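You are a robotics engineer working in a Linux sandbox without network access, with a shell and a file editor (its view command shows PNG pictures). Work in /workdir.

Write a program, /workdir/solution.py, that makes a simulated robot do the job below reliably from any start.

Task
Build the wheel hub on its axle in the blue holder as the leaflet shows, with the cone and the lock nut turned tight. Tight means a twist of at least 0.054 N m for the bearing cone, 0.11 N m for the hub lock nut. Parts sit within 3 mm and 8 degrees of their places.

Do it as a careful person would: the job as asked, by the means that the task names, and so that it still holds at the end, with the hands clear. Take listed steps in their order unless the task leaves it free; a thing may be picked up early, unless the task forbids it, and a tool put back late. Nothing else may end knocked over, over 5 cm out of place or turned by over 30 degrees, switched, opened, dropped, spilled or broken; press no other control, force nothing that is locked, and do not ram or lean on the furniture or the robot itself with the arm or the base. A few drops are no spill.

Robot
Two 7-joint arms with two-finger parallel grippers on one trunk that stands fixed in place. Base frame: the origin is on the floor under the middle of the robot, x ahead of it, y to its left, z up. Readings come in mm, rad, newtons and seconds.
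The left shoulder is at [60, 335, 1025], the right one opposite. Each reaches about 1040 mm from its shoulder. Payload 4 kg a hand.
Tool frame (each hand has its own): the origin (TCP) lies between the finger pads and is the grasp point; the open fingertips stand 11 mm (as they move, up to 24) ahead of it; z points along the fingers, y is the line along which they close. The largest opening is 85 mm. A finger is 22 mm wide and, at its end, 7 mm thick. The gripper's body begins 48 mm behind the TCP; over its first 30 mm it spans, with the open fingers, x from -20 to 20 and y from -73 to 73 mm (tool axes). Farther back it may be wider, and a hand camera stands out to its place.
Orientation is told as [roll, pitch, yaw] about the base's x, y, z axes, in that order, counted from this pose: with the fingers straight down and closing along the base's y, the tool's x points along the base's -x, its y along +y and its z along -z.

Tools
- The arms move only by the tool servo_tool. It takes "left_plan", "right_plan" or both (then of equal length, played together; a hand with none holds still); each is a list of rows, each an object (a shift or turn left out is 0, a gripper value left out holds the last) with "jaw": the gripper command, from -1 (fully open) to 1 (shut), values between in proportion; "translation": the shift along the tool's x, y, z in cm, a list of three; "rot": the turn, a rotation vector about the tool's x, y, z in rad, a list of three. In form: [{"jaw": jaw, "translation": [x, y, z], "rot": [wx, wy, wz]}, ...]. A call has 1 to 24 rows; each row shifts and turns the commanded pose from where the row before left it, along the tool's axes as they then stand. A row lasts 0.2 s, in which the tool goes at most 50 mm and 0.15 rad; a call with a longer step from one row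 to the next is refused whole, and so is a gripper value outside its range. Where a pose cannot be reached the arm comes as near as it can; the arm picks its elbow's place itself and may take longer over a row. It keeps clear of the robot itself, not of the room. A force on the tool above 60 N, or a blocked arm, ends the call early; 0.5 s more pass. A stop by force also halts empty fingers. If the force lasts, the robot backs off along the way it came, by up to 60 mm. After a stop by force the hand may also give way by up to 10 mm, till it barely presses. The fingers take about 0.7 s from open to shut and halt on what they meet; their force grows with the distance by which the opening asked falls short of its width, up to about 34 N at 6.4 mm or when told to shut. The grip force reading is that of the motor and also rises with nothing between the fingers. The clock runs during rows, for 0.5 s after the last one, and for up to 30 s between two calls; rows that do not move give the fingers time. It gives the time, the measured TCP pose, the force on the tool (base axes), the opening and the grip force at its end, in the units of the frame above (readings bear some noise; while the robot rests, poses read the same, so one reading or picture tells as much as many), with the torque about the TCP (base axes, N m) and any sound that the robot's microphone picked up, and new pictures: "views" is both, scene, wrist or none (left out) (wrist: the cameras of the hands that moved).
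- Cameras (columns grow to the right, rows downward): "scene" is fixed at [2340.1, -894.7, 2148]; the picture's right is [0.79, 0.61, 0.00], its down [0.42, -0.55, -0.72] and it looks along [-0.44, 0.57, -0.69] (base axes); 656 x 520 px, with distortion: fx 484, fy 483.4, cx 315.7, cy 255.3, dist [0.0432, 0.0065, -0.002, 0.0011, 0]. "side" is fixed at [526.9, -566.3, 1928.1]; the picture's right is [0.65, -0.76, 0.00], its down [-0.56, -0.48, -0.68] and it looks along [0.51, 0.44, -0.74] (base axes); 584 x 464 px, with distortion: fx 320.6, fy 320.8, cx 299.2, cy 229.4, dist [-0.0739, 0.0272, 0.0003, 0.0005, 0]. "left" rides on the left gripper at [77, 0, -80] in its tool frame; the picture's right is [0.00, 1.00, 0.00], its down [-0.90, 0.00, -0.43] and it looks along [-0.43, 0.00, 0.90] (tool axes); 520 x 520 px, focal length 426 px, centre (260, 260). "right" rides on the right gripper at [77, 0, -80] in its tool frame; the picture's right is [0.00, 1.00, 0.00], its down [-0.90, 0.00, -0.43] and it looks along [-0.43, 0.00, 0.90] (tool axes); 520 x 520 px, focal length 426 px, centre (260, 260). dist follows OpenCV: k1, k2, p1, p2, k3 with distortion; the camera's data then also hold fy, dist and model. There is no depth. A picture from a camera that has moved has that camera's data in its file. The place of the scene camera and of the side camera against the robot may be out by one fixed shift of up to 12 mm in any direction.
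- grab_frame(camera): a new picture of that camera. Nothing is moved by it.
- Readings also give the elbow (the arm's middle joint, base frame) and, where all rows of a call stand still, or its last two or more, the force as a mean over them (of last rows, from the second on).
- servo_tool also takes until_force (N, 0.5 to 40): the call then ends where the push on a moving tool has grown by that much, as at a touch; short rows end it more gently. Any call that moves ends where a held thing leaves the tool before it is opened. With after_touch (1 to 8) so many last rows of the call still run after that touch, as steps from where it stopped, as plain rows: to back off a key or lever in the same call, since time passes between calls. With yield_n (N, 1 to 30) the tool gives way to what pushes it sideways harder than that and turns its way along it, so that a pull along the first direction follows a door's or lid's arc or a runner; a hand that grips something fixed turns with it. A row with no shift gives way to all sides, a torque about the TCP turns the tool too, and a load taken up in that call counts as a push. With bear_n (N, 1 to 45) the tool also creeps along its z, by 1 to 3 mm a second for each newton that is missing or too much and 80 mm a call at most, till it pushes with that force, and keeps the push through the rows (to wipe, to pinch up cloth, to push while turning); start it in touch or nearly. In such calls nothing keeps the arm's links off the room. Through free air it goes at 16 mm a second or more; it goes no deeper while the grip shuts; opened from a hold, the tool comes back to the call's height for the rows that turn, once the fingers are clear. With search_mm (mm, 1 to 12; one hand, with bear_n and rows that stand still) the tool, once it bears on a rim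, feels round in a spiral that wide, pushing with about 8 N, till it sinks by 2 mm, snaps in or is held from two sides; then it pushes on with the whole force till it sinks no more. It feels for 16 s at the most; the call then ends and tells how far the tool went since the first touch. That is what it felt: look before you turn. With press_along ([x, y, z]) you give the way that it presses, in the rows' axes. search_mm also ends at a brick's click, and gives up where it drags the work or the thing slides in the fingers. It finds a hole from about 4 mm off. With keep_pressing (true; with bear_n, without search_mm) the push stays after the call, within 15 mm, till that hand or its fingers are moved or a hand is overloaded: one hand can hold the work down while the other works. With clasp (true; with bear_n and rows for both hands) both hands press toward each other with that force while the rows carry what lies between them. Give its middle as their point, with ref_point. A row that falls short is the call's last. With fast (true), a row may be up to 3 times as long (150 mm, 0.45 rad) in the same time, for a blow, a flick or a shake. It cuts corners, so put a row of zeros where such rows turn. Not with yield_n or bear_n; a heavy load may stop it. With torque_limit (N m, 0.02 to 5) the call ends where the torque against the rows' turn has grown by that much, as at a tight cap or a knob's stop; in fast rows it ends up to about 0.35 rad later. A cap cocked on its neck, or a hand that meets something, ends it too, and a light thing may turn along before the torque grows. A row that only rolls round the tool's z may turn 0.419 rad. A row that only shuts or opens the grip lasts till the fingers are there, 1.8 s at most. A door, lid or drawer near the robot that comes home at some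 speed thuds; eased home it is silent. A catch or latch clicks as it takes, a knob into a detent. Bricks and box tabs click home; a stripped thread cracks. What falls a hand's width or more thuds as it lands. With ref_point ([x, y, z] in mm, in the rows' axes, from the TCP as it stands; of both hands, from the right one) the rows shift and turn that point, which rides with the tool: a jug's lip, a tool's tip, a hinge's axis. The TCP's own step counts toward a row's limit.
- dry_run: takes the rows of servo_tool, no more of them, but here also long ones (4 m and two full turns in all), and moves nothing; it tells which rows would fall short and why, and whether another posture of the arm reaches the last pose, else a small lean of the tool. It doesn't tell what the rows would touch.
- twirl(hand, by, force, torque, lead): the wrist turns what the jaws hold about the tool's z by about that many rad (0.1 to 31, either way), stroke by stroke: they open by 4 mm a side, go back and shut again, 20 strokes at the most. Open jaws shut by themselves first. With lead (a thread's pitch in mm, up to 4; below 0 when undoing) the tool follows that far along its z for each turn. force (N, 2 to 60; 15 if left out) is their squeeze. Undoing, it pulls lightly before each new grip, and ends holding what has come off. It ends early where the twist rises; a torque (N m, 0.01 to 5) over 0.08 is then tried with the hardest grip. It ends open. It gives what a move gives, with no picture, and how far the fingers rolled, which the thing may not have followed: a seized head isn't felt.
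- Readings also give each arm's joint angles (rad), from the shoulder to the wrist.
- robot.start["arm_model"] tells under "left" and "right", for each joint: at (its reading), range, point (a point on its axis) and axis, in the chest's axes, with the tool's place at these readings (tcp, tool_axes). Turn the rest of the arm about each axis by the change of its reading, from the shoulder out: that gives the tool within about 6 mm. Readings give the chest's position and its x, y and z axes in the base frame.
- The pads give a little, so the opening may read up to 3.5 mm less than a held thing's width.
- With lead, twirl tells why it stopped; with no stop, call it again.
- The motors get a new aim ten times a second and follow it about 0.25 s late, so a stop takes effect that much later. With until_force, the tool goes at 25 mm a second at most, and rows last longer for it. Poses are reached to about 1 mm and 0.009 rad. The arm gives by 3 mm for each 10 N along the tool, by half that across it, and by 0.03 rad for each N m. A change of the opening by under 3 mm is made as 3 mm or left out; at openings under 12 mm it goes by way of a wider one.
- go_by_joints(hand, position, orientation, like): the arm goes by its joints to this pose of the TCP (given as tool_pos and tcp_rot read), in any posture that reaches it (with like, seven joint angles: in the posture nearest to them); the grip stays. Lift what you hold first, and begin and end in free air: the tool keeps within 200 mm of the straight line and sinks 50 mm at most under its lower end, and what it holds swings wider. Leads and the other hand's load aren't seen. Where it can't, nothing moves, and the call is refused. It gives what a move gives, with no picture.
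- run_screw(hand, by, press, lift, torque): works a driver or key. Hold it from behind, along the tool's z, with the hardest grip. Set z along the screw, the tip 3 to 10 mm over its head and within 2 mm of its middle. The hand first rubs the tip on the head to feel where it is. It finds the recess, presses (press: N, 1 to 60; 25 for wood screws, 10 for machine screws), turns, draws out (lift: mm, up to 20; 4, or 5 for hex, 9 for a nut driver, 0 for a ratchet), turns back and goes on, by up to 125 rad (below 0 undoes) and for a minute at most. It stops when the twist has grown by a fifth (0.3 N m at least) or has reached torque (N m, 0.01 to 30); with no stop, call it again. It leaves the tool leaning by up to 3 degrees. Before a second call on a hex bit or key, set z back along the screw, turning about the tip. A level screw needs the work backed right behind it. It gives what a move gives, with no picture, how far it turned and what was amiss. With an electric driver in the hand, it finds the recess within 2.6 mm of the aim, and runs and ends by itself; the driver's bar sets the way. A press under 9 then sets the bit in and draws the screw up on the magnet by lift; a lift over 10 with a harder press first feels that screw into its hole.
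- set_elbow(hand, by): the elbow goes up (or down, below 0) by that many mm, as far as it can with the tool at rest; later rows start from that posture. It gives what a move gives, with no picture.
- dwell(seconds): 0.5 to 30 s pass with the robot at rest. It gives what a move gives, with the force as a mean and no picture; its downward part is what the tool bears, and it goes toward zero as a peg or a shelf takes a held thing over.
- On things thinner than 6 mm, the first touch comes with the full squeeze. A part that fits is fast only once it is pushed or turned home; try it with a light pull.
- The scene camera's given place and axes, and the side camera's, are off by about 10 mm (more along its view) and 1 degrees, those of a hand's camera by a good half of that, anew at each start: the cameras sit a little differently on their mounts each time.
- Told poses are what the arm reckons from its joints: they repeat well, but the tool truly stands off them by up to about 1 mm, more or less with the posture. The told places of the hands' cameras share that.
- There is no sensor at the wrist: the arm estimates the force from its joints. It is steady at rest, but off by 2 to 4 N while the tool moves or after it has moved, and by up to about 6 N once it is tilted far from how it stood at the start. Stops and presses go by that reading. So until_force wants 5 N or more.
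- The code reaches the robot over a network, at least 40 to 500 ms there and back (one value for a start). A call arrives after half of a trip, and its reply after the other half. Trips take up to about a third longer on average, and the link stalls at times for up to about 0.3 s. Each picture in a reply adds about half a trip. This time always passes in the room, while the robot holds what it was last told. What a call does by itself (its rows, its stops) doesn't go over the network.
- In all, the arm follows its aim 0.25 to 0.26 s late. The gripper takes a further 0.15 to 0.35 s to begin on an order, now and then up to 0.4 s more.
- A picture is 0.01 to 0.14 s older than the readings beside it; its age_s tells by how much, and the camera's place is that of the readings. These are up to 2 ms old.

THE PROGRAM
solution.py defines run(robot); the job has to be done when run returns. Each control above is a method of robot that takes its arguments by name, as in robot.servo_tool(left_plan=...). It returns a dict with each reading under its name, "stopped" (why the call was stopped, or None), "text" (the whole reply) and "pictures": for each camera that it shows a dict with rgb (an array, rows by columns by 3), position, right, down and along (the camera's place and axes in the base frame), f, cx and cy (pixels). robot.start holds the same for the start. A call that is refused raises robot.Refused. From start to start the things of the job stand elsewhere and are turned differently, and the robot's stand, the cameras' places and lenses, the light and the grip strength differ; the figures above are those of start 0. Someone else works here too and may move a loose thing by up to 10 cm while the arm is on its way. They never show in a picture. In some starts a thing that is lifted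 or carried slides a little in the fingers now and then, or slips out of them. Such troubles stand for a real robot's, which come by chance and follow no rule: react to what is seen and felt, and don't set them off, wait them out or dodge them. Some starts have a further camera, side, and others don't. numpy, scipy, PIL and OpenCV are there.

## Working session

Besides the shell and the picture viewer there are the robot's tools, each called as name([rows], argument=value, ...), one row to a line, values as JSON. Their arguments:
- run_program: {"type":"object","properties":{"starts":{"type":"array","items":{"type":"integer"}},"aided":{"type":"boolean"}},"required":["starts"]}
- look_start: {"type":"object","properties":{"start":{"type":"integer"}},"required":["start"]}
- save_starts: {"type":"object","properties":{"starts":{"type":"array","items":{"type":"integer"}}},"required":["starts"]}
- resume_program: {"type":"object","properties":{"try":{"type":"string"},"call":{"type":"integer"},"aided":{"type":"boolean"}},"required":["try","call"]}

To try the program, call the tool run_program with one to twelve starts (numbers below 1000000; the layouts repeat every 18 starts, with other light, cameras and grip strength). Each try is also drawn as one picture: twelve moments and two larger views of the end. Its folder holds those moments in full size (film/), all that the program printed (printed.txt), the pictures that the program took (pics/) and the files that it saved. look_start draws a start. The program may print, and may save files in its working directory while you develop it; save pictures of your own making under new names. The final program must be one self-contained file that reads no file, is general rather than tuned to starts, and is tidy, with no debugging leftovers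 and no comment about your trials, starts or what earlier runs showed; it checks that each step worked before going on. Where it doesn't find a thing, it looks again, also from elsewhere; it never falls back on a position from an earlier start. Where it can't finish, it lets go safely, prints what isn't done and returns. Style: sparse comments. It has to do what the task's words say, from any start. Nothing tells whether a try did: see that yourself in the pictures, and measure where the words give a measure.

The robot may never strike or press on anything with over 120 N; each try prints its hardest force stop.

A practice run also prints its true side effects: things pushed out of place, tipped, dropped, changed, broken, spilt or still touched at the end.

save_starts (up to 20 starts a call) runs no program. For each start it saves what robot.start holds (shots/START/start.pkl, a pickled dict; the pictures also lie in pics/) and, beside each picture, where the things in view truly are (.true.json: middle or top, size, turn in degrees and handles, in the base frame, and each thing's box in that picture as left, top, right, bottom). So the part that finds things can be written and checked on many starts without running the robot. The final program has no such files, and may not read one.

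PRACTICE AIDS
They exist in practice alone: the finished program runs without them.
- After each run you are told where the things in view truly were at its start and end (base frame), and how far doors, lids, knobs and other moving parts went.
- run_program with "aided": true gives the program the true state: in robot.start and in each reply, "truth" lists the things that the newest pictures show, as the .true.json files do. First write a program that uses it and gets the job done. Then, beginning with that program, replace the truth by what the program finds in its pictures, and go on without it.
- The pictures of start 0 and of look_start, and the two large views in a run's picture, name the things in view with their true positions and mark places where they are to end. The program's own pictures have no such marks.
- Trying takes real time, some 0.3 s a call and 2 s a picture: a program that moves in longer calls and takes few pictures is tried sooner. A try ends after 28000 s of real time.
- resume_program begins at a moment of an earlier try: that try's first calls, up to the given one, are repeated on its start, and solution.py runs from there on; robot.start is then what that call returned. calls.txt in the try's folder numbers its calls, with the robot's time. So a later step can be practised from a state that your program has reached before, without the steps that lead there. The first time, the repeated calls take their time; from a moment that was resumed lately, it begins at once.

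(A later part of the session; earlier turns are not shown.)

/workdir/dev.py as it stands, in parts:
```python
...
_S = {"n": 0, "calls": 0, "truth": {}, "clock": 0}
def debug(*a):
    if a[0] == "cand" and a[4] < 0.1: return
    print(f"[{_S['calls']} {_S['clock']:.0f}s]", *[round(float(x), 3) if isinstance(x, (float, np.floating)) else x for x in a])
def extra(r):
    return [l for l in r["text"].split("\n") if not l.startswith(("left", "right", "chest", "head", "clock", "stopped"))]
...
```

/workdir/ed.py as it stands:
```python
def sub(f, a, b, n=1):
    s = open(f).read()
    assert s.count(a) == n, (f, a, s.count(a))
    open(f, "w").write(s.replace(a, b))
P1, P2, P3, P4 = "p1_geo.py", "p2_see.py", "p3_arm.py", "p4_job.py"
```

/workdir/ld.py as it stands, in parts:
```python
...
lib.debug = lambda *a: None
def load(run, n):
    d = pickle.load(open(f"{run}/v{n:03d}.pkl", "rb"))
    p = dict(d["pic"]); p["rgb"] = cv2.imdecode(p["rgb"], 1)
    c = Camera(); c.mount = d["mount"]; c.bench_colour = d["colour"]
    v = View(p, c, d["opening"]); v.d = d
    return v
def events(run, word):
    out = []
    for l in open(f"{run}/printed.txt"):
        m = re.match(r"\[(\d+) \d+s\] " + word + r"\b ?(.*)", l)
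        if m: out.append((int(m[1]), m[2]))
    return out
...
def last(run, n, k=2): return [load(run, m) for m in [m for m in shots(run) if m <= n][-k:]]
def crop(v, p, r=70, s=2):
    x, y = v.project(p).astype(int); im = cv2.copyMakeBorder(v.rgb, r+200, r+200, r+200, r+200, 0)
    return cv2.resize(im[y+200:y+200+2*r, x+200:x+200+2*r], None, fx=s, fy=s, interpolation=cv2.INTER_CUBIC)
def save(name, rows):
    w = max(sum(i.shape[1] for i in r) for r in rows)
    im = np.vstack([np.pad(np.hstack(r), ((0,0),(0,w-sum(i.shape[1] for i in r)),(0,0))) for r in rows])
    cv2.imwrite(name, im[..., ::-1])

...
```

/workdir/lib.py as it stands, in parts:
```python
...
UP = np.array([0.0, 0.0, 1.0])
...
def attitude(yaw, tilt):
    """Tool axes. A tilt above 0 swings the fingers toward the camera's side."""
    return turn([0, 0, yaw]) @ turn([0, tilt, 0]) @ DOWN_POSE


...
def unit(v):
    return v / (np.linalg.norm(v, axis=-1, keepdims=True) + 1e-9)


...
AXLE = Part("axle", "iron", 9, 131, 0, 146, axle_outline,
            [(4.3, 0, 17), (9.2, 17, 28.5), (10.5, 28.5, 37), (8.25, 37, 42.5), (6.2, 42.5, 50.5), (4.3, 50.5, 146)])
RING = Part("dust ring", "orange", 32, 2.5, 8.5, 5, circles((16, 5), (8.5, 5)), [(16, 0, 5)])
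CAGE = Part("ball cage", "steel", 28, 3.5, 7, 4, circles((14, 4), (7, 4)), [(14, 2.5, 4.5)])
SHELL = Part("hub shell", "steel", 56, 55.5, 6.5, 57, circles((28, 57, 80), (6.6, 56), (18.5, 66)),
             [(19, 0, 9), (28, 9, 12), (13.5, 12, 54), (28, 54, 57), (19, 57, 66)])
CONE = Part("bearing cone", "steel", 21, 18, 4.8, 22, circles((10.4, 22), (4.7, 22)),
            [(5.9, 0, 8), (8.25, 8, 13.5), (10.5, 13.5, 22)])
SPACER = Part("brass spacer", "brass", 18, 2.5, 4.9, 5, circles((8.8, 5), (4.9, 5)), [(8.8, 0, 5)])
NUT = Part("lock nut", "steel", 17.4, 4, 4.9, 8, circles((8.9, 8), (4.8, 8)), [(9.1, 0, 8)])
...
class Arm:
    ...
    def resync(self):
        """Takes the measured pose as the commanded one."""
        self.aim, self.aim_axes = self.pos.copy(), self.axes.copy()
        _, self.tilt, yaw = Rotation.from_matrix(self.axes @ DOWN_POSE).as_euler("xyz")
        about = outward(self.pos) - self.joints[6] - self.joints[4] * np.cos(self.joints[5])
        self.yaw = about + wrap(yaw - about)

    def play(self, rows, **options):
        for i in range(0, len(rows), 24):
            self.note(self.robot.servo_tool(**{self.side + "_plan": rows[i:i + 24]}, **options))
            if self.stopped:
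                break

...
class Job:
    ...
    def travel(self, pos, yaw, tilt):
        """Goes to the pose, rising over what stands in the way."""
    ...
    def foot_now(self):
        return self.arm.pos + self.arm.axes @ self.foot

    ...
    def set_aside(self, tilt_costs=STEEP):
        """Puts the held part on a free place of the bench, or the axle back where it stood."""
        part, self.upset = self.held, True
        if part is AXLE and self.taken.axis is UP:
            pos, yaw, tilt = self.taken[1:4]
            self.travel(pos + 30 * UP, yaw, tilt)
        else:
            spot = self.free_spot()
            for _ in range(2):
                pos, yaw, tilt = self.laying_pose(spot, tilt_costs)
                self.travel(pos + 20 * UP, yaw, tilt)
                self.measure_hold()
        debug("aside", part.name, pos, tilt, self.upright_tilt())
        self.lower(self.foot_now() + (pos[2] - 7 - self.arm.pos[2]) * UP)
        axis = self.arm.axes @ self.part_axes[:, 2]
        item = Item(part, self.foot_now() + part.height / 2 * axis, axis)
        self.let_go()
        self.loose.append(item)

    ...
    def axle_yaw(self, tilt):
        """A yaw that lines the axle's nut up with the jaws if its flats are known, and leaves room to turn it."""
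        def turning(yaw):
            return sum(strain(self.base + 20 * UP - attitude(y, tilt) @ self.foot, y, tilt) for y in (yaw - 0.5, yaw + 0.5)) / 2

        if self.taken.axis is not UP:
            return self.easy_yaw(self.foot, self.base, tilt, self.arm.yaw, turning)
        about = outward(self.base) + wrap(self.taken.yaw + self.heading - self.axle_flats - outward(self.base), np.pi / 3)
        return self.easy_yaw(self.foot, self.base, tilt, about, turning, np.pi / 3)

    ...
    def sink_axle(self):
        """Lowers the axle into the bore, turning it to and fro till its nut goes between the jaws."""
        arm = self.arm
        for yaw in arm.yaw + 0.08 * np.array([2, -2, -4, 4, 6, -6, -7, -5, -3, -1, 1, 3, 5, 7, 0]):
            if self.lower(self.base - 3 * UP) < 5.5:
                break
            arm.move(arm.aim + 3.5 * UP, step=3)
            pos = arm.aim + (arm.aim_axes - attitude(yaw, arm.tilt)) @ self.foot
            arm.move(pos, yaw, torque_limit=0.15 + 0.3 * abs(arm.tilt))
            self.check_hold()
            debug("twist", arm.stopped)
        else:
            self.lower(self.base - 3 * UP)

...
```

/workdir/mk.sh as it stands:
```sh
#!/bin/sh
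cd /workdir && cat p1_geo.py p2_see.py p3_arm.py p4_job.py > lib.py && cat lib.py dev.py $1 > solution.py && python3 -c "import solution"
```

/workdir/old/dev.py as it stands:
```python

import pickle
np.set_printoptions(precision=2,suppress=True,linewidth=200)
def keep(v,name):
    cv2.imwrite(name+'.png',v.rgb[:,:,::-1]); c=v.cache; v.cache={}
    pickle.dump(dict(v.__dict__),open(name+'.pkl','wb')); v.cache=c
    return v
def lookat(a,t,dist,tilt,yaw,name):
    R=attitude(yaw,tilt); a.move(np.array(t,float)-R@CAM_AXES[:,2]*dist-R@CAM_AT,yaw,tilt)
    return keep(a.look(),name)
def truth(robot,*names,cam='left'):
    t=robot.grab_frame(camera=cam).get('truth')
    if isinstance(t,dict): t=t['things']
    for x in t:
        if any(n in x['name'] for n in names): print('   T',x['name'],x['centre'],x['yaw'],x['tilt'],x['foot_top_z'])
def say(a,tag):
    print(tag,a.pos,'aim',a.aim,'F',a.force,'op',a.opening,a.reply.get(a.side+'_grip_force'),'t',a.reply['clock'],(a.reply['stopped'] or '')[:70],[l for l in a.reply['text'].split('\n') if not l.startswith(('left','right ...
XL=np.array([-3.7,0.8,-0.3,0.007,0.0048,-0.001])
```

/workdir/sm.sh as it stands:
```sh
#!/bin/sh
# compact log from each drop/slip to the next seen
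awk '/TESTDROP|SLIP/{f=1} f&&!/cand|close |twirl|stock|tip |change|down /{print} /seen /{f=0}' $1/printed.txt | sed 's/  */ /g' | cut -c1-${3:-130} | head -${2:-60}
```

```bash
cd /workdir && python3 - <<'EOF'
from ed import *
sub(P4, "        if self.taken.axis is not UP:\n", "        if self.taken.axis[2] < 1:\n")
sub(P4, "        if part is AXLE and self.taken.axis is UP:\n", "        if part is AXLE and self.taken.axis[2] == 1:\n")
sub(P4, "torque_limit=0.15 + 0.3", "torque_limit=0.25 + 0.3")
sub("dev.py", '''    print(f"[{_S['calls']} {_S['clock']:.0f}s]", *[round(float(x), 3) if isinstance(x, (float, np.floating)) else x for x in a])
''', '''    line = [f"[{_S['calls']} {_S['clock']:.0f}s]", *[round(float(x), 3) if isinstance(x, (float, np.floating)) else x for x in a]]
    with open("log.txt", "a") as f: print(*line, file=f)
    if a[0] in ("SLIP", "missed", "UNWIND"): print(*line[:3])
''')
s = open("ld.py").read().replace('open(f"{run}/printed.txt")', 'open(logof(run))').replace("def load(run, n):", 'def logof(run): return (glob.glob(run + "/log.txt") + [run + "/printed.txt"])[0]\ndef load(run, n):')
open("ld.py", "w").write(s)
sub("sm.sh", "$1/printed.txt", "$1/log.txt")
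EOF
cat > x_drop2.py <<'EOF'

# test hook: lets some parts fall once somewhere on the way to the holder
_carry = Job.carry
ODDS = {AXLE: 0.3, SHELL: 0.45, CONE: 0.5, RING: 0.35, CAGE: 0.35, SPACER: 0.5, NUT: 0.5}
def carry(self, goal, yaw, tilt):
    rng = _S.setdefault("rng", np.random.default_rng(int(abs(self.camera.mount[0]) * 1e6)))
    key = (self.held.name, len(self.todo))
    if key not in _S:
        _S[key] = 1
        if rng.random() < ODDS[self.held]:
            a, t = self.arm, rng.uniform(0.05, 1)
            pos = a.aim + t * (goal - attitude(yaw, tilt) @ self.foot - a.aim)
            self.travel(pos, a.yaw + t * (yaw - a.yaw), a.tilt + t * (tilt - a.tilt))
            debug("TESTDROP", self.held.name, t)
            step = unit(goal - self.foot_now()) @ a.axes * 0.6
            a.jaw = 1 - 2 * (self.held.width + 10) / 85
            a.play([{"jaw": a.jaw, "translation": step.tolist()}] * 3); self.robot.dwell(seconds=1.5); a.resync(); a.opening = 0
            raise Slipped
    return _carry(self, goal, yaw, tilt)
Job.carry = carry
EOF
./mk.sh x_drop2.py && echo built; rm -rf runs/0[01]*/pics runs/02[0-6]*/pics
```

```text
built
```

run_program(starts=[3006,3007,3009,3014,3020,3022,3023], aided=true)

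```text
start 3006: the program ran to its end; ended at 974 s after 519 calls; force stops 0; side effects: none; picture: runs/033_start3006/film.png
truly, at the start (base frame, mm): hub axle middle [568.0, 239.0, 833.0], turned -70.0 degrees; dust ring middle [590.0, -45.0, 770.0], turned -99.0 degrees; ball cage middle [639.0, -52.0, 771.0], turned -99.0 degrees; hub shell middle [781.0, 88.0, 783.0], turned 153.0 degrees; ball cage middle [632.0, -102.0, 771.0], turned -99.0 degrees; dust ring middle [582.0, -94.0, 770.0], turned -99.0 degrees; brass spacer middle [575.0, -144.0, 770.0], turned -99.0 degrees; bearing cone middle [711.0, -57.0, 771.0], turned -50.0 degrees; hub lock nut middle [624.0, -151.0, 772.0], turned -99.0 degrees; axle block middle [568.0, 239.0, 764.0], turned -70.0 degrees; hub parts board middle [632.0, -102.0, 762.0], turned -99.0 degrees
truly, at the end (base frame, mm): 
[104 177s] SLIP ball cage
[174 306s] SLIP hub shell
[200 354s] missed 0.0
[297 555s] UNWIND [ 0.27  1.14 -0.18  0.37  3.08 -2.05 -0.53]
[355 666s] missed 0.0
[370 695s] missed 0.0
[516 968s] missed 0.0
Stopped: the ball cage could not be found or picked up. Not done: ball cage, dust ring, bearing cone, brass spacer, lock nut.

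start 3007: the program ran to its end; ended at 1283 s after 501 calls; force stops 0; side effects: none; picture: runs/033_start3007/film.png
truly, at the start (base frame, mm): hub axle middle [299.0, 519.0, 833.0], turned -38.0 degrees; dust ring middle [589.0, 417.0, 770.0], turned -59.0 degrees; ball cage middle [632.0, 442.0, 771.0], turned -59.0 degrees; hub shell middle [490.0, 611.0, 783.0], turned -67.0 degrees; ball cage middle [658.0, 400.0, 771.0], turned -59.0 degrees; dust ring middle [615.0, 374.0, 770.0], turned -59.0 degrees; brass spacer middle [641.0, 331.0, 770.0], turned -59.0 degrees; bearing cone middle [369.0, 566.0, 761.0], turned -23.0 degrees; hub lock nut middle [684.0, 357.0, 772.0], turned -59.0 degrees; axle block middle [299.0, 519.0, 764.0], turned -38.0 degrees
truly, at the end (base frame, mm): hub axle middle [449.0, 491.0, 850.0], turned -50.0 degrees; dust ring middle [448.0, 491.0, 883.0], turned 173.0 degrees; hub shell middle [448.0, 492.0, 850.0], turned -7.0 degrees; brass spacer middle [448.0, 490.0, 897.0], turned 31.0 degrees; bearing cone middle [449.0, 491.0, 883.0], turned -107.0 degrees; hub lock nut middle [449.0, 491.0, 903.0], turned -58.0 degrees; axle block middle [299.0, 519.0, 764.0], turned -38.0 degrees; hub parts board middle [657.0, 398.0, 762.0], turned -59.0 degrees
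[71 129s] SLIP dust ring
[76 139s] UNWIND [-2.6   0.49 -2.05  2.06  0.79  0.99 -0.8 ]
[136 257s] UNWIND [ 2.33 -0.21  2.24  2.12  0.82  0.89 -1.74]
[149 287s] UNWIND [ 2.41 -0.45  2.4   2.2   1.2   0.76 -2.05]
[181 364s] UNWIND [ 2.32 -0.37  2.29  2.14  1.04  0.83 -1.86]
[269 527s] SLIP bearing cone
[285 560s] UNWIND [-2.6  -0.67 -2.01  2.45 -1.19  0.22  0.16]
[414 949s] SLIP lock nut
The hub is built, with the cone and the lock nut tight.

start 3009: the program ran to its end; ended at 638 s after 375 calls; force stops 0; side effects: none; picture: runs/033_start3009/film.png
truly, at the start (base frame, mm): hub axle middle [586.0, 219.0, 833.0], turned -96.0 degrees; dust ring middle [618.0, -77.0, 770.0], turned -102.0 degrees; ball cage middle [667.0, -88.0, 771.0], turned -102.0 degrees; hub shell middle [563.0, 127.0, 783.0], turned 154.0 degrees; ball cage middle [656.0, -137.0, 771.0], turned -102.0 degrees; dust ring middle [607.0, -126.0, 770.0], turned -102.0 degrees; brass spacer middle [597.0, -175.0, 770.0], turned -102.0 degrees; bearing cone middle [560.0, 26.0, 761.0], turned 83.0 degrees; hub lock nut middle [646.0, -186.0, 772.0], turned -102.0 degrees; axle block middle [586.0, 219.0, 764.0], turned -96.0 degrees; hub parts board middle [656.0, -137.0, 762.0], turned -102.0 degrees; leaflet middle [688.0, 522.0, 883.0], turned -77.0 degrees
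truly, at the end (base frame, mm): 
[183 348s] SLIP ball cage
[242 457s] SLIP dust ring
Stopped: the dust ring could not be found or picked up. Not done: dust ring, bearing cone, brass spacer, lock nut.

start 3014: the program ran to its end; ended at 1229 s after 516 calls; force stops 0; side effects: none; picture: runs/033_start3014/film.png
truly, at the start (base frame, mm): hub axle middle [604.0, 246.0, 833.0], turned -67.0 degrees; dust ring middle [670.0, -48.0, 770.0], turned -121.0 degrees; ball cage middle [712.0, -74.0, 771.0], turned -121.0 degrees; hub shell middle [777.0, 120.0, 783.0], turned -164.0 degrees; ball cage middle [686.0, -116.0, 771.0], turned -121.0 degrees; dust ring middle [644.0, -90.0, 770.0], turned -121.0 degrees; brass spacer middle [618.0, -133.0, 770.0], turned -121.0 degrees; bearing cone middle [696.0, -193.0, 771.0], turned -153.0 degrees; hub lock nut middle [660.0, -159.0, 772.0], turned -121.0 degrees; axle block middle [604.0, 246.0, 764.0], turned -67.0 degrees
truly, at the end (base frame, mm): hub axle middle [666.0, 80.0, 850.0], turned -95.0 degrees; hub shell middle [666.0, 79.0, 850.0], turned 7.0 degrees; dust ring middle [666.0, 80.0, 883.0], turned -113.0 degrees; brass spacer middle [666.0, 80.0, 897.0], turned -53.0 degrees; bearing cone middle [666.0, 80.0, 883.0], turned 52.0 degrees; hub lock nut middle [666.0, 80.0, 903.0], turned -131.0 degrees; axle block middle [604.0, 246.0, 764.0], turned -67.0 degrees; hub parts board middle [686.0, -117.0, 762.0], turned -122.0 degrees
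[99 168s] SLIP ball cage
[166 284s] SLIP hub shell
[270 480s] SLIP dust ring
[403 850s] SLIP brass spacer
The hub is built, with the cone and the lock nut tight.

start 3020: the program ran to its end; ended at 2057 s after 869 calls; force stops 0; side effects: none; picture: runs/033_start3020/film.png
truly, at the start (base frame, mm): hub axle middle [338.0, 460.0, 833.0], turned -31.0 degrees; dust ring middle [492.0, 359.0, 770.0], turned -69.0 degrees; ball cage middle [538.0, 376.0, 771.0], turned -69.0 degrees; hub shell middle [551.0, 601.0, 783.0], turned 5.0 degrees; ball cage middle [556.0, 330.0, 771.0], turned -69.0 degrees; dust ring middle [509.0, 312.0, 770.0], turned -69.0 degrees; brass spacer middle [527.0, 265.0, 770.0], turned -69.0 degrees; bearing cone middle [458.0, 455.0, 771.0], turned -171.0 degrees; hub lock nut middle [574.0, 283.0, 772.0], turned -69.0 degrees; axle block middle [338.0, 460.0, 764.0], turned -31.0 degrees; hub parts board middle [556.0, 330.0, 762.0], turned -69.0 degrees
truly, at the end (base frame, mm): hub axle middle [449.0, 491.0, 850.0], turned -50.0 degrees; dust ring middle [450.0, 491.0, 883.0], turned -95.0 degrees; hub shell middle [450.0, 491.0, 850.0], turned 85.0 degrees; brass spacer middle [450.0, 491.0, 897.0], turned -106.0 degrees; bearing cone middle [449.0, 491.0, 883.0], turned -74.0 degrees; hub lock nut middle [449.0, 491.0, 903.0], turned -20.0 degrees; axle block middle [338.0, 460.0, 764.0], turned -31.0 degrees; hub parts board middle [550.0, 336.0, 762.0], turned -71.0 degrees
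[129 242s] SLIP ball cage
[132 247s] UNWIND [ 2.12 -0.28  2.24  2.2   0.39  0.32 -0.12]
[195 371s] SLIP hub shell
[222 430s] UNWIND [ 2.66 -1.35  2.33  0.46  0.89  1.97  0.2 ]
[227 440s] UNWIND [ 2.93 -0.41  2.36  2.35  1.41  1.42 -2.67]
[299 583s] SLIP dust ring
[371 733s] UNWIND [-2.31  0.39 -1.83  2.53  1.02  0.42 -0.84]
[391 776s] SLIP bearing cone
[417 833s] missed 35.6
[436 870s] missed 35.1
[455 906s] missed 35.1
[474 941s] missed 35.1
[492 976s] missed 35.1
[508 1015s] missed 35.6
[525 1051s] missed 35.1
[544 1089s] missed 14.3
[564 1136s] UNWIND [-1.11  0.04 -0.6   2.53 -2.96  0.21  3.04]
[619 1373s] UNWIND [-2.77 -0.71 -1.77  1.71 -0.72  1.33  1.29]
[645 1425s] SLIP brass spacer
[670 1474s] missed 32.1
[683 1500s] missed 32.4
[702 1537s] missed 32.4
[718 1572s] missed 32.4
[733 1605s] missed 32.4
[752 1644s] missed 32.4
[819 1769s] UNWIND [ 2.08  0.16  2.39  2.32  0.28  0.56 -0.8 ]
The hub is built, with the cone and the lock nut tight.

start 3022: the program ran to its end; ended at 2485 s after 645 calls; force stops 0; side effects: none; picture: runs/033_start3022/film.png
truly, at the start (base frame, mm): hub axle middle [602.0, 225.0, 833.0], turned -88.0 degrees; dust ring middle [621.0, -77.0, 770.0], turned -75.0 degrees; ball cage middle [670.0, -64.0, 771.0], turned -75.0 degrees; hub shell middle [725.0, 154.0, 783.0], turned -62.0 degrees; ball cage middle [682.0, -112.0, 771.0], turned -75.0 degrees; dust ring middle [634.0, -125.0, 770.0], turned -75.0 degrees; brass spacer middle [647.0, -174.0, 770.0], turned -75.0 degrees; bearing cone middle [771.0, -168.0, 771.0], turned 139.0 degrees; hub lock nut middle [695.0, -161.0, 772.0], turned -75.0 degrees; hub parts board middle [682.0, -112.0, 762.0], turned -75.0 degrees; axle block middle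 [602.0, 225.0, 764.0], turned -88.0 degrees; hand brush middle [750.0, -350.0, 789.0], turned 5.0 degrees
truly, at the end (base frame, mm): hub axle middle [664.0, 80.0, 850.0], turned -95.0 degrees; hub shell middle [664.0, 81.0, 850.0], turned -159.0 degrees; dust ring middle [664.0, 80.0, 883.0], turned -99.0 degrees; brass spacer middle [665.0, 80.0, 897.0], turned -85.0 degrees; bearing cone middle [664.0, 80.0, 883.0], turned 8.0 degrees; hub lock nut middle [664.0, 80.0, 903.0], turned 6.0 degrees; axle block middle [602.0, 225.0, 764.0], turned -88.0 degrees; hub parts board middle [682.0, -113.0, 762.0], turned -75.0 degrees
[71 141s] SLIP dust ring
[156 322s] SLIP hub shell
[182 386s] UNWIND [ 0.28  1.2  -0.35  0.02  0.28  1.82  0.75]
[254 540s] SLIP dust ring
[410 994s] SLIP lock nut
Stopped: the lock nut did not come tight. Not done: lock nut.

start 3023: the program ran to its end; ended at 1294 s after 512 calls; force stops 0; side effects: none; picture: runs/033_start3023/film.png
truly, at the start (base frame, mm): hub axle middle [568.0, 137.0, 833.0], turned -115.0 degrees; dust ring middle [562.0, -55.0, 770.0], turned -91.0 degrees; ball cage middle [612.0, -56.0, 771.0], turned -91.0 degrees; hub shell middle [784.0, 45.0, 783.0], turned 37.0 degrees; ball cage middle [611.0, -106.0, 771.0], turned -91.0 degrees; dust ring middle [561.0, -105.0, 770.0], turned -91.0 degrees; brass spacer middle [560.0, -155.0, 770.0], turned -91.0 degrees; bearing cone middle [762.0, -112.0, 761.0], turned -131.0 degrees; hub lock nut middle [610.0, -156.0, 772.0], turned -91.0 degrees; axle block middle [568.0, 137.0, 764.0], turned -115.0 degrees; hub parts board middle [611.0, -106.0, 762.0], turned -91.0 degrees
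truly, at the end (base frame, mm): hub axle middle [665.0, 80.0, 850.0], turned -155.0 degrees; hub shell middle [667.0, 81.0, 850.0], turned 25.0 degrees; dust ring middle [666.0, 80.0, 883.0], turned -95.0 degrees; brass spacer middle [666.0, 80.0, 897.0], turned -66.0 degrees; bearing cone middle [665.0, 80.0, 883.0], turned -150.0 degrees; hub lock nut middle [665.0, 80.0, 903.0], turned -84.0 degrees; axle block middle [567.0, 137.0, 764.0], turned -115.0 degrees; leaflet middle [756.0, 439.0, 883.0], turned -91.0 degrees; hub parts board middle [611.0, -105.0, 762.0], turned -91.0 degrees
[43 72s] SLIP axle
[105 186s] SLIP dust ring
[288 514s] missed 0.0
[339 615s] SLIP bearing cone
The hub is built, with the cone and the lock nut tight.
```

```bash
cd /workdir; awk '/TESTDROP lock/{f=1} f' runs/033_start3022/log.txt | grep -v "cand \|stock\| T [dbh][ubra][bsla][ t sl]" | cut -c1-150 | head -90; grep "twirl" runs/033_start3022/log.txt | head -8 | cut -c1-150
```

```text
[408 991s] TESTDROP lock nut 0.454
[409 992s] TEXT ['heard: thud']
[410 994s] SLIP lock nut [659.77 -28.89 875.39] [  -3.66 -109.69   99.  ] 0
[421 1016s] search lock nut 1.832 [679.19  -0.18 757.01] [ 0.05 -0.14  0.99]
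[429 1033s] lies lock nut 2.067 [679.02  -0.22 756.24] [-0.01  0.06  1.  ]
[429 1033s] close lock nut [679.02  -0.07 753.39] True
[429 1033s] grip 72.109 -1.254 0.813 0.9 [0. 0. 1.] 4 [-9.6  -0.   22.41]
[435 1049s] down [ 0.09 -0.42 -0.14] None
[436 1051s] took 16.7
[440 1059s] hold lock nut 0.41 0.0 [ 0.54 -1.03  0.6 ] 16.7
[446 1071s] lower [0.06 0.2  0.44] 136.438 False
[447 1074s] lower [ 0.86  0.35 -1.06] 124.438 False
[454 1085s] change 0.643
[454 1085s] tip [  0.2   -0.65 145.6 ] 0.541
[454 1085s] seen lock nut [ 0.01  0.33 -5.55] 0.413
[458 1125s] twirl [-0.4  -0.14  1.  ] -0.006 26.2 None 6.283
[460 1159s] twirl [-0.6   0.76  0.3 ] -0.005 26.2 None 6.283
[466 1199s] twirl [0.5  0.36 0.5 ] -0.006 26.2 None 6.283
[471 1237s] twirl [ 0.5  -0.04  0.9 ] -0.011 26.2 None 6.283
[477 1276s] twirl [ 0.   -0.54  1.1 ] -0.007 26.2 None 6.283
[483 1315s] twirl [ 0.1   0.46 -0.5 ] -0.0 26.2 None 6.283
[485 1349s] twirl [-0.6   0.16  0.6 ] -0.004 26.2 None 6.283
[487 1382s] twirl [0.6  0.46 0.1 ] -0.002 26.2 None 6.283
[490 1418s] twirl [-0.1  -0.04  0.9 ] -0.002 26.2 None 6.283
[496 1427s] tip [  0.15  -0.85 145.55] 0.542
[496 1427s] seen lock nut [-0.85  0.13  0.3 ] 0.449
[504 1473s] twirl [-0.75  0.63  0.5 ] -0.002 26.2 None 6.283
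[510 1512s] twirl [-1.05  0.23  1.1 ] -0.007 26.2 None 6.283
[512 1545s] twirl [-0.05  0.53  0.2 ] -0.007 26.2 None 6.283
[517 1584s] twirl [-0.25  0.23  0.6 ] -0.01 26.2 None 6.283
[519 1617s] twirl [-1.15 -0.17  0.2 ] -0.012 26.2 None 6.283
[521 1651s] twirl [-0.55  0.43  0.7 ] -0.009 26.2 None 6.283
[527 1690s] twirl [-0.35 -0.67  0.7 ] -0.01 26.2 None 6.283
[533 1729s] twirl [ 0.05 -0.67  0.5 ] -0.011 26.2 None 6.283
[536 1765s] twirl [-0.65  0.83  0.4 ] -0.004 26.2 None 6.283
[542 1774s] tip [  0.35  -0.55 144.8 ] 0.551
[542 1774s] seen lock nut [-0.54  0.33 -0.25] 0.45
[550 1820s] twirl [-1.62 -0.23  0.5 ] -0.004 26.2 None 6.283
[556 1859s] twirl [-0.52  0.07  0.3 ] -0.004 26.2 None 6.283
[562 1898s] twirl [ 0.48  0.87 -0.3 ] -0.007 26.2 None 6.283
[568 1938s] twirl [-0.32 -0.03  0.3 ] -0.012 26.2 None 6.283
[573 1976s] twirl [-0.62 -0.83  0.9 ] -0.007 26.2 None 6.283
[575 2010s] twirl [-0.12  1.27  0.4 ] -0.009 26.2 None 6.283
[581 2049s] twirl [ 1.38 -0.23 -0.2 ] -0.007 26.2 None 6.283
[583 2083s] twirl [-0.02  0.27  0.4 ] -0.004 26.2 None 6.283
[586 2118s] twirl [-0.22 -0.53  0.9 ] -0.0 26.2 None 6.283
[592 2127s] tip [  0.    -0.7  145.65] 0.558
[592 2127s] seen lock nut [-0.9  -0.17  0.8 ] 0.449
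[597 2168s] twirl [0.17 0.4  0.9 ] -0.005 26.2 None 6.283
[601 2205s] twirl [1.27 1.6  1.8 ] -0.002 26.2 None 6.283
[603 2238s] twirl [-1.73 -0.4   0.3 ] -0.004 26.2 None 6.283
[608 2276s] twirl [-0.53  0.4   0.2 ] -0.0 26.2 None 6.283
[614 2316s] twirl [-0.53 -0.1   0.4 ] -0.007 26.2 None 6.283
[620 2355s] twirl [ 0.17 -0.4   0.3 ] -0.007 26.2 None 6.283
[626 2394s] twirl [-0.93  0.5   1.8 ] -0.011 26.2 None 6.283
[632 2434s] twirl [-1.43 -1.5   0.9 ] -0.014 26.2 None 6.283
[638 2473s] twirl [0.57 0.5  0.4 ] -0.017 26.2 None 6.283
[644 2482s] tip [  0.15  -0.7  145.35] 0.531
[644 2482s] seen lock nut [-0.55  0.53  0.45] 0.465
[645 2485s] END 3624.608 [-0.15  0.31 -0.6   0.02 -0.58 -0.23 -0.87] [1.38 1.38 1.16 2.08 0.75 1.84 1.43] 644
[335 737s] twirl [ 0.19  1.04 -1.22] 0.002 31.5 None 6.283
[338 772s] twirl [ 0.19 -0.66 -0.12] -0.002 31.5 None 6.283
[344 812s] twirl [-0.21 -0.06 -0.82] -0.005 31.5 None 6.283
[347 847s] twirl [-0.11 -0.36 -0.42] -0.002 31.5 None 6.283
[353 871s] twirl [-0.31  0.14  0.18] -1.959 31.9 the twist at the wrist rose to the torque asked for 2.374
[355 884s] twirl [-0.01  0.04  0.18] -2.138 31.9 the twist at the wrist rose to the torque asked for 0.14
[458 1125s] twirl [-0.4  -0.14  1.  ] -0.006 26.2 None 6.283
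[460 1159s] twirl [-0.6   0.76  0.3 ] -0.005 26.2 None 6.283
```

```bash
cd /workdir && awk '/TESTDROP lock/{f=1} f' runs/033_start3022/log.txt | grep "T hub lock" | cut -c1-150 | head; for r in runs/033_start3007 runs/028_start4 runs/028_start6 runs/028_start15; do echo $r; f=$r/log.txt; [ -f $f ] || f=$r/printed.txt; awk '/TESTDROP lock/{f=1} f' $f | grep "T hub lock\|lower\|seen lock\|twirl\|grip" | cut -c1-150 | head -20; done; grep -h "T " runs/033*/log.txt runs/028*/printed.txt| awk '$(NF-2)>150' | cut -c1-120 | sed 's/^\[[0-9 s]*\] *//' | awk '{print $2,$3, $(NF-2), $(NF-1)}' | sort | uniq -c | head -40
```

```text
[415 1006s]    T hub lock nut [680.0, 0.0, 754.0] 48.0 180 [750.0, 758.0]
[440 1059s]    T hub lock nut [632.0, 103.0, 948.0] -7.0 180 [944.0, 952.0]
[452 1082s]    T hub lock nut [665.0, 80.0, 903.0] -8.0 180 [899.0, 907.0]
[494 1424s]    T hub lock nut [664.0, 80.0, 903.0] 7.0 180 [899.0, 907.0]
runs/033_start3007
[424 967s]    T hub lock nut [635.0, 375.0, 764.0] -57.0 0 [760.0, 768.0]
[433 983s] grip 54.985 -0.691 0.517 0.47 [0. 0. 1.] 4 [-9.6  -0.   20.61]
[442 1000s]    T hub lock nut [424.0, 461.0, 948.0] -40.0 0 [944.0, 952.0]
[445 1006s] lower [ 0.12 -0.12  0.15] 136.149 False
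[446 1009s] lower [1.28 0.94 2.75] 128.254 False
[451 1016s]    T hub lock nut [448.0, 491.0, 909.0] -40.0 0 [905.0, 913.0]
[453 1019s] seen lock nut [-0.34 -0.14 -2.3 ] 0.37
[459 1051s] twirl [ 0.19  1.26 -1.02] -3.138 29.2 None 6.283
[461 1083s] twirl [ 1.29  1.06 -1.02] -3.141 29.7 None 6.283
[467 1120s] twirl [ 1.59 -0.34 -1.02] -3.14 29.7 None 6.283
[473 1157s] twirl [ 0.29  0.16 -0.22] -3.141 30.5 None 6.283
[475 1190s] twirl [ 0.49  0.36 -1.02] -3.15 29.2 None 6.283
[481 1227s] twirl [ 1.19 -0.24 -0.42] -3.156 26.5 None 6.283
[485 1245s] twirl [ 0.19  1.16 -0.52] -2.843 26.5 the twist at the wrist rose to the torque asked for 0.489
[491 1263s] twirl [-0.11  0.36 -0.62] -2.977 26.5 the twist at the wrist rose to the torque asked for 0.052
[497 1279s]    T hub lock nut [449.0, 491.0, 903.0] -58.0 0 [899.0, 907.0]
[499 1281s] seen lock nut [ 0.01 -0.35 -0.65] 0.432
runs/028_start4
runs/028_start6
runs/028_start15
     11 ['heard: thud'] TEXT ['heard:
      1 ['heard: thud, ['heard: thud,
      1 brass spacer 168 [775.0,
      1 brass spacer 168 [777.0,
      1 brass spacer 180 [750.0,
      2 brass spacer 180 [894.0,
      1 brass spacer 180 [943.0,
      1 dust ring 152 [747.0,
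      1 dust ring 158 [748.0,
      1 dust ring 173 [939.0,
      1 dust ring 175 [879.0,
      1 dust ring 176 [943.0,
      1 dust ring 177 [879.0,
      1 dust ring 177 [945.0,
      5 dust ring 178 [880.0,
      3 dust ring 179 [880.0,
      1 dust ring 180 [46.0,
      1 dust ring 180 [750.0,
      3 dust ring 180 [880.0,
      1 hub lock 180 [750.0,
      2 hub lock 180 [899.0,
      1 hub lock 180 [944.0,
      1 hub shell 175 [944.0,
      1 hub shell 178 [942.0,
      2 hub shell 179 [816.0,
      1 hub shell 179 [942.0,
      2 hub shell 180 [816.0,
      2 hub shell 180 [817.0,
```

```bash
cd /workdir && cat > t6.py <<'EOF'
from ld import *
rows=[]
def row(run, n, p, k=3, r=36, s=5):
    return [crop(v, np.array(p,float), r, s) for v in last(run, n, k)]
rows.append(row("runs/033_start3022", 429, [680,0,754]) + [crop(v, v.tcp+v.tool_axes@v.d["foot"], 60, 3) for v in last("runs/033_start3022", 440, 1)])
rows.append(row("runs/033_start3007", 433, [635,375,764]) + [crop(v, v.tcp+v.tool_axes@v.d["foot"], 60, 3) for v in last("runs/033_start3007", 442, 1)])
rows.append(row("runs/033_start3022", 454, [665,80,903],2,45,4) + row("runs/033_start3007", 499, [449,491,903],2,45,4))
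save("v/nut.png", rows)
EOF
python3 t6.py; grep -h "T ball cage" runs/033*/log.txt runs/032*/log.txt runs/032*/printed.txt runs/028*/printed.txt 2>/dev/null | awk '{print $(NF-2)}' | sort -n | uniq -c | tr '\n' ';'; python3 -c "
import json;t=json.load(open([f for f in __import__('glob').glob('shots/0/pics/*left*true.json')][0]))
print([x for x in (t['things'] if isinstance(t,dict) else t) if 'nut' in x['name'] or 'cage' in x['name']])"; ls v | head -80 | tr '\n' ' '
```

```text
     87 0;     43 1;     17 2;      7 3;      1 11;      1 16;      1 17;      1 21;      1 33;      1 90;[{'name': 'ball cage', 'centre': [639.0, -52.0, 771.0], 'size': [28.0, 28.0, 7.0], 'yaw': -99.0, 'tilt': 0, 'foot_top_z': [768.0, 775.0], 'box': [31, 339, 57, 360]}, {'name': 'ball cage', 'centre': [632.0, -102.0, 771.0], 'size': [28.0, 28.0, 7.0], 'yaw': -99.0, 'tilt': 0, 'foot_top_z': [768.0, 775.0], 'box': [0, 335, 11, 355]}, {'name': 'hub lock nut', 'centre': [624.0, -151.0, 772.0], 'size': [17.0, 20.0, 8.0], 'yaw': -99.0, 'tilt': 0, 'foot_top_z': [768.0, 776.0]}]
a.png a.txt b.png b.txt c.png cs.png drops.png nut.png o.png o0.png o1.png 
```

View /workdir/v/nut.png

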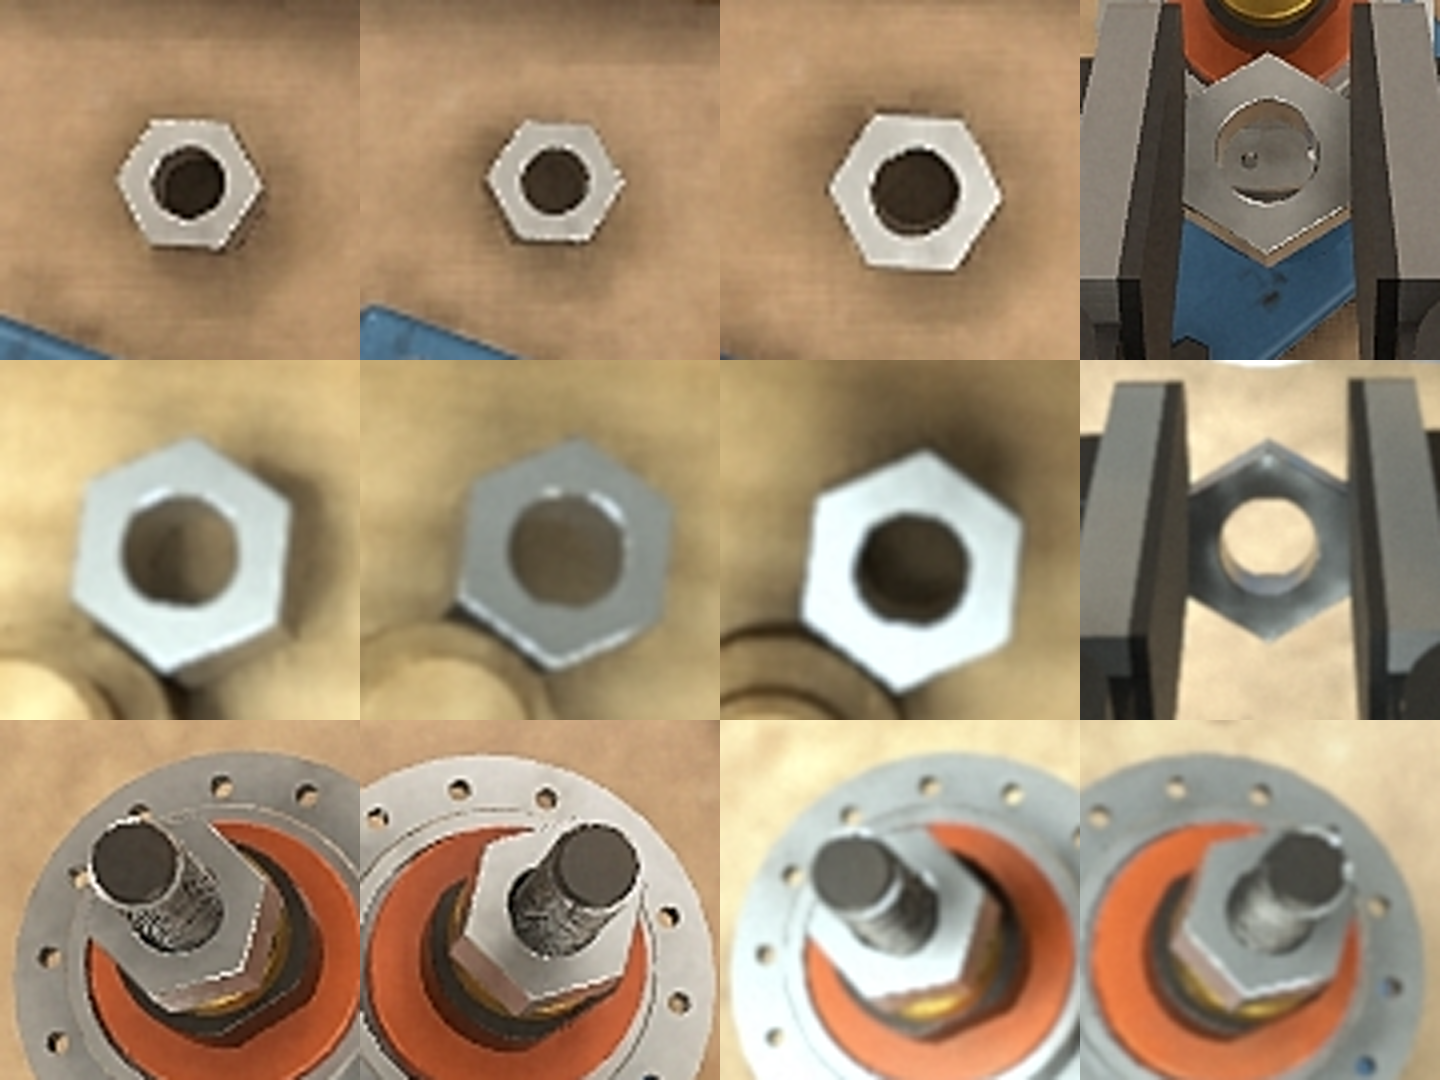

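```bash
cd /workdir && f() { awk -v a=$2 -v b=$3 '{n=substr($1,2)+0} n>=a&&n<=b' runs/$1/log.txt | grep -v "cand \|stock\|close \|twirl\|tip \|change" | sed 's/  */ /g' | cut -c1-140; }; f 033_start3006 170 420 | grep -v " T [dbh][ur][sa]" | head -70; echo; f 033_start3009 238 262 | head
```

```text
[172 302s] TESTDROP hub shell 0.166
[174 306s] SLIP hub shell [743.3 88.61 824.85] [78.29 9.53 47.9 ] 0
[192 337s] lies hub shell 1.383 [792.05 -8.67 784.09] [-0.01 -0. 1. ]
[192 337s] grip 0.0 -42.07 0.0 0.47 [0. 0. 1.] 55.5 [-3. 0. 7.89]
[199 351s] down [-0.19 0.59 0.06] None
[200 354s] missed 0.0
[205 361s] T hub shell [856.0, 64.0, 787.0] -139.0 138 [744.0, 831.0]
[209 366s] lies hub shell 0.334 [840.25 48.15 783.84] [ 0.14 0.08 -0.99]
[218 385s] search hub shell 1.336 [857.12 63.2 785.5 ] [0.54 0.42 0.73]
[225 399s] lies hub shell 1.367 [856.83 63.3 786.76] [0.54 0.42 0.73]
[225 399s] grip 81.224 -40.963 0.865 0.9 [0.54 0.42 0.73] 55.5 [-4. -0. 7.89]
[232 415s] down [ 0.81 -0.3 -0.07] None
[233 417s] took 55.2
[237 425s] T hub shell [629.0, 92.0, 979.0] 166.0 175 [944.0, 1015.0]
[237 425s] hold hub shell 0.191 0.0 [ 0.47 -0.03 -0.6 ] 55.2
[239 434s] T hub shell [741.0, 166.0, 812.0] 178.0 139 [768.0, 857.0]
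[239 434s] hold hub shell 0.165 0.0 [-0.27 0.22 -0.79] 55.2
[241 441s] hold hub shell 0.165 0.0 [-0.42 0.1 -0.48] 55.2
[241 441s] aside hub shell [751.51 165.51 815.08] 0.9 1.637
[242 451s] lower [ 0.4 -0.62 3.15] -14.556 False
[248 460s] T hub shell [741.0, 161.0, 787.0] -175.0 137 [739.0, 834.0]
[252 465s] lies hub shell 1.348 [741.08 160.03 785.24] [ 0.67 -0.19 0.71]
[252 465s] grip 22.236 -38.374 -0.02 0.25 [ 0.67 -0.19 0.71] 55.5 [-1.6 -0. 7.89]
[259 480s] down [-0.17 -0.22 0.46] None
[260 482s] took 54.1
[264 488s] T hub shell [628.0, 95.0, 976.0] 172.0 178 [942.0, 1010.0]
[264 488s] hold hub shell 0.284 0.04 [-1.84 0.63 1.34] 54.1
[270 503s] lower [-0.72 0.17 -0.37] 131.634 False
[271 508s] lower [-0.47 0.77 -0.37] 51.334 False
[272 511s] lower [ 0.6 -0.41 2.84] 40.042 False
[278 520s] T ball cage [665.0, 80.0, 823.0] -165.0 0 [820.0, 827.0]
[278 520s] T hub shell [665.0, 80.0, 850.0] 172.0 180 [817.0, 883.0]
[280 522s] seen hub shell [ 0.68 -0.15 -0.7 ] 0.484
[289 536s] search ball cage 1.185 [605.85 19.55 767.87] [-1. -0.09 -0.03]
[293 550s] SHORT [-38.86 34.34 -2.43] 6.29 0.003 [ 0.23 1.26 0.62 0.04 2.07 -2.05 -1.21]
[297 555s] SHORT [-16.83 89.28 56.17] 5.58 -0.009 [ 0.27 1.14 -0.18 0.37 3.08 -2.05 -0.53]
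[297 555s] UNWIND [ 0.27 1.14 -0.18 0.37 3.08 -2.05 -0.53]
[298 556s] SHORT [ -0.7 0.6 -133.1] 0.0 -0.002 [ 0.27 1.13 -0.18 0.37 3.08 -2.05 -0.53]
[299 556s] SHORT [ 58.77 83.08 -122. ] 0.0 -0.004 [ 0.28 1.1 -0.18 0.39 3.07 -2.05 -0.55]
[303 576s] lies ball cage 1.093 [606.22 22.07 770.27] [0.99 0.11 0.08]
[313 593s] search ball cage 2.047 [704.14 111.44 773.62] [-0.98 0.01 0.2 ]
[321 607s] lies ball cage 1.062 [676.72 133.95 766.77] [-0.01 -1. -0.06]
[330 620s] lies ball cage 0.943 [651.36 134.64 763.19] [-0. 1. -0.05]
[340 637s] search ball cage 1.953 [626.07 111.72 779.3 ] [-0.99 -0.01 -0.16]
[344 647s] SHORT [-49.79 50.72 78.35] 0.001 0.001 [ 0.06 1.27 -0.27 0.13 -0.14 2.04 2.16]
[347 649s] lies ball cage 1.591 [630.48 117.71 762.47] [ 1. 0. -0.03]
[347 649s] grip 168.672 -0.385 -2.774 -0.5 [-1. -0. 0.03] 3.5 [-9.6 -0. 21.83]
[354 664s] down [ 0.11 -0.03 -0.12] None
[355 666s] missed 0.0
[362 679s] SHORT [-60.54 63.34 114.18] 0.002 0.003 [ 0.03 1.24 -0.31 0.14 -0.09 2.07 2.18]
[365 681s] lies ball cage 1.746 [630.54 117.84 763.44] [-1. 0.01 0.03]
[365 681s] grip 184.407 -0.32 -2.785 -0.5 [-1. 0.01 0.03] 3.5 [-7. -0. 21.23]
[369 693s] down [ 1.08 -0.16 0.48] None
[370 695s] missed 0.0
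[383 721s] lies ball cage 0.744 [640.28 130.14 767.18] [ 0. -0.93 -0.37]
[392 737s] search ball cage 1.07 [630.31 313.88 764.92] [-0.98 -0.2 0.07]
[399 756s] lies ball cage 0.816 [631.03 317.07 768.64] [-0.97 -0.21 0.15]
[409 772s] search ball cage 2.029 [702.25 47.11 764.34] [ 0.98 0.01 -0.2 ]
[417 785s] lies ball cage 0.798 [689.14 23.28 764.22] [ 0.02 -1. -0.09]

[238 448s] took 31.7
[240 453s] TESTDROP dust ring 0.788
[241 455s] TEXT ['heard: thud']
[242 457s] SLIP dust ring [624.71 65.75 923.06] [-39.58 -15.25 146.9 ] 0
[247 466s] T dust ring [193.0, 76.0, 48.0] -149.0 180 [46.0, 51.0]
[253 476s] search dust ring 0.904 [509.7 41.23 774.67] [-0.94 -0. 0.33]
[257 490s] SHORT [-4.79 15.58 -0.24] 0.003 -0.0 [ 0.36 1.33 -0.42 0.13 0.09 2.05 2.38]
[260 492s] lies dust ring 0.376 [476.36 20.2 766.05] [-0.01 0.93 -0.36]
```

```bash
cd /workdir && f() { awk -v a=$2 -v b=$3 '{n=substr($1,2)+0} n>=a&&n<=b' runs/$1/log.txt | grep -v "close \|twirl\|tip \|change" | sed 's/  */ /g' | cut -c1-${4:-140}; }; f 033_start3006 0 20 400 | grep stock; f 033_start3006 95 170 | grep -v "cand [dhbl][ure]\|cand br\|cand lo" | head -40; f 033_start3006 180 192 330| grep "stock\|cand ball";  f 033_start3006 280 313 330| grep "stock\|cand ball\| T "; grep "T ball" runs/033_start3006/log.txt | awk '{print $6,$7,$8,$10}' | sort | uniq -c
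```

```text
[17 25s] stock [('axle', [568.0, 239.0, 832.0]), ('dust ring', [582.0, -95.0, 770.0]), ('dust ring', [589.0, -46.0, 768.0]), ('ball cage', [639.0, -53.0, 770.0]), ('ball cage', [632.0, -103.0, 770.0]), ('hub shell', [781.0, 87.0, 783.0]), ('bearing cone', [711.0, -58.0, 770.0]), ('brass spacer', [575.0, -145.0, 768.0]), ('lock nut', [624.0, -152.0, 772.0])]
[99 166s] down [ 0.22 -0.3 -0.48] None
[100 168s] took 27.5
[102 174s] TESTDROP ball cage 0.903
[103 175s] TEXT ['heard: thud']
[104 177s] SLIP ball cage [633.68 97.74 939.84] [-31.34 18.67 162.9 ] 0
[109 186s] T ball cage [605.0, 20.0, 764.0] 97.0 90 [748.0, 780.0]
[115 194s] cand ball cage [639.42 -52.93 767.85] 0.575 0.564 2
[115 194s] stock [('ball cage', [639.0, -53.0, 771.0]), ('hub shell', [781.0, 87.0, 782.0]), ('dust ring', [590.0, -46.0, 768.0]), ('bearing
[115 194s] search ball cage 1.797 [632.22 118.46 785.01] [-1. 0.01 0.08]
[122 212s] lies ball cage 0.989 [649.9 134.18 765. ] [-0.02 -1. -0.05]
[129 222s] lies ball cage 1.701 [640. -52.77 769.54] [-0.1 -0.18 0.98]
[129 222s] grip 6.668 -1.378 1.376 0.65 [-0.1 -0.18 0.98] 3.5 [-4. -0. 18.03]
[136 235s] down [ 0.26 0.13 -0.01] None
[137 237s] took 27.5
[141 246s] T ball cage [629.0, 94.0, 950.0] -166.0 11 [943.0, 957.0]
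[141 246s] hold ball cage 0.527 -0.12 [0.01 0.16 0.76] 27.5
[147 256s] lower [ 0.42 0.15 -0.08] 135.919 False
[148 260s] lower [-0.37 -0.26 0.02] 59.019 False
[149 263s] lower [ 0.52 -0.39 3.54] 48.037 False
[155 273s] T ball cage [665.0, 79.0, 823.0] -165.0 3 [819.0, 828.0]
[157 275s] seen ball cage [-0.48 -0.5 2.35] 0.513
[164 284s] lies hub shell 1.367 [781.08 87.15 783.8 ] [ 0.02 -0. 1. ]
[164 284s] grip 0.524 -42.07 -0.262 0.47 [0. 0. 1.] 55.5 [-3. -0. 7.89]
[168 295s] down [ 0.02 -0.05 0.66] None
[169 297s] took 55.2
[185 323s] cand ball cage [486.52 492.62 758.95] 0.236 0.112 1
[185 323s] stock [('hub shell', [792.0, -9.0, 783.0]), ('dust ring', [589.0, -46.0, 768.0]), ('bearing cone', [711.0, -58.0, 770.0]), ('brass spacer', [575.0, -144.0, 769.0]), ('lock nut', [624.0, -152.0, 771.0])]
[289 536s] stock [('dust ring', [589.0, -46.0, 768.0]), ('bearing cone', [711.0, -58.0, 771.0]), ('brass spacer', [575.0, -144.0, 770.0]), ('lock nut', [624.0, -152.0, 772.0])]
      1 [605.0, 20.0, 764.0] 90
      1 [629.0, 94.0, 950.0] 11
      1 [665.0, 79.0, 823.0] 3
      1 [665.0, 80.0, 823.0] 0
```

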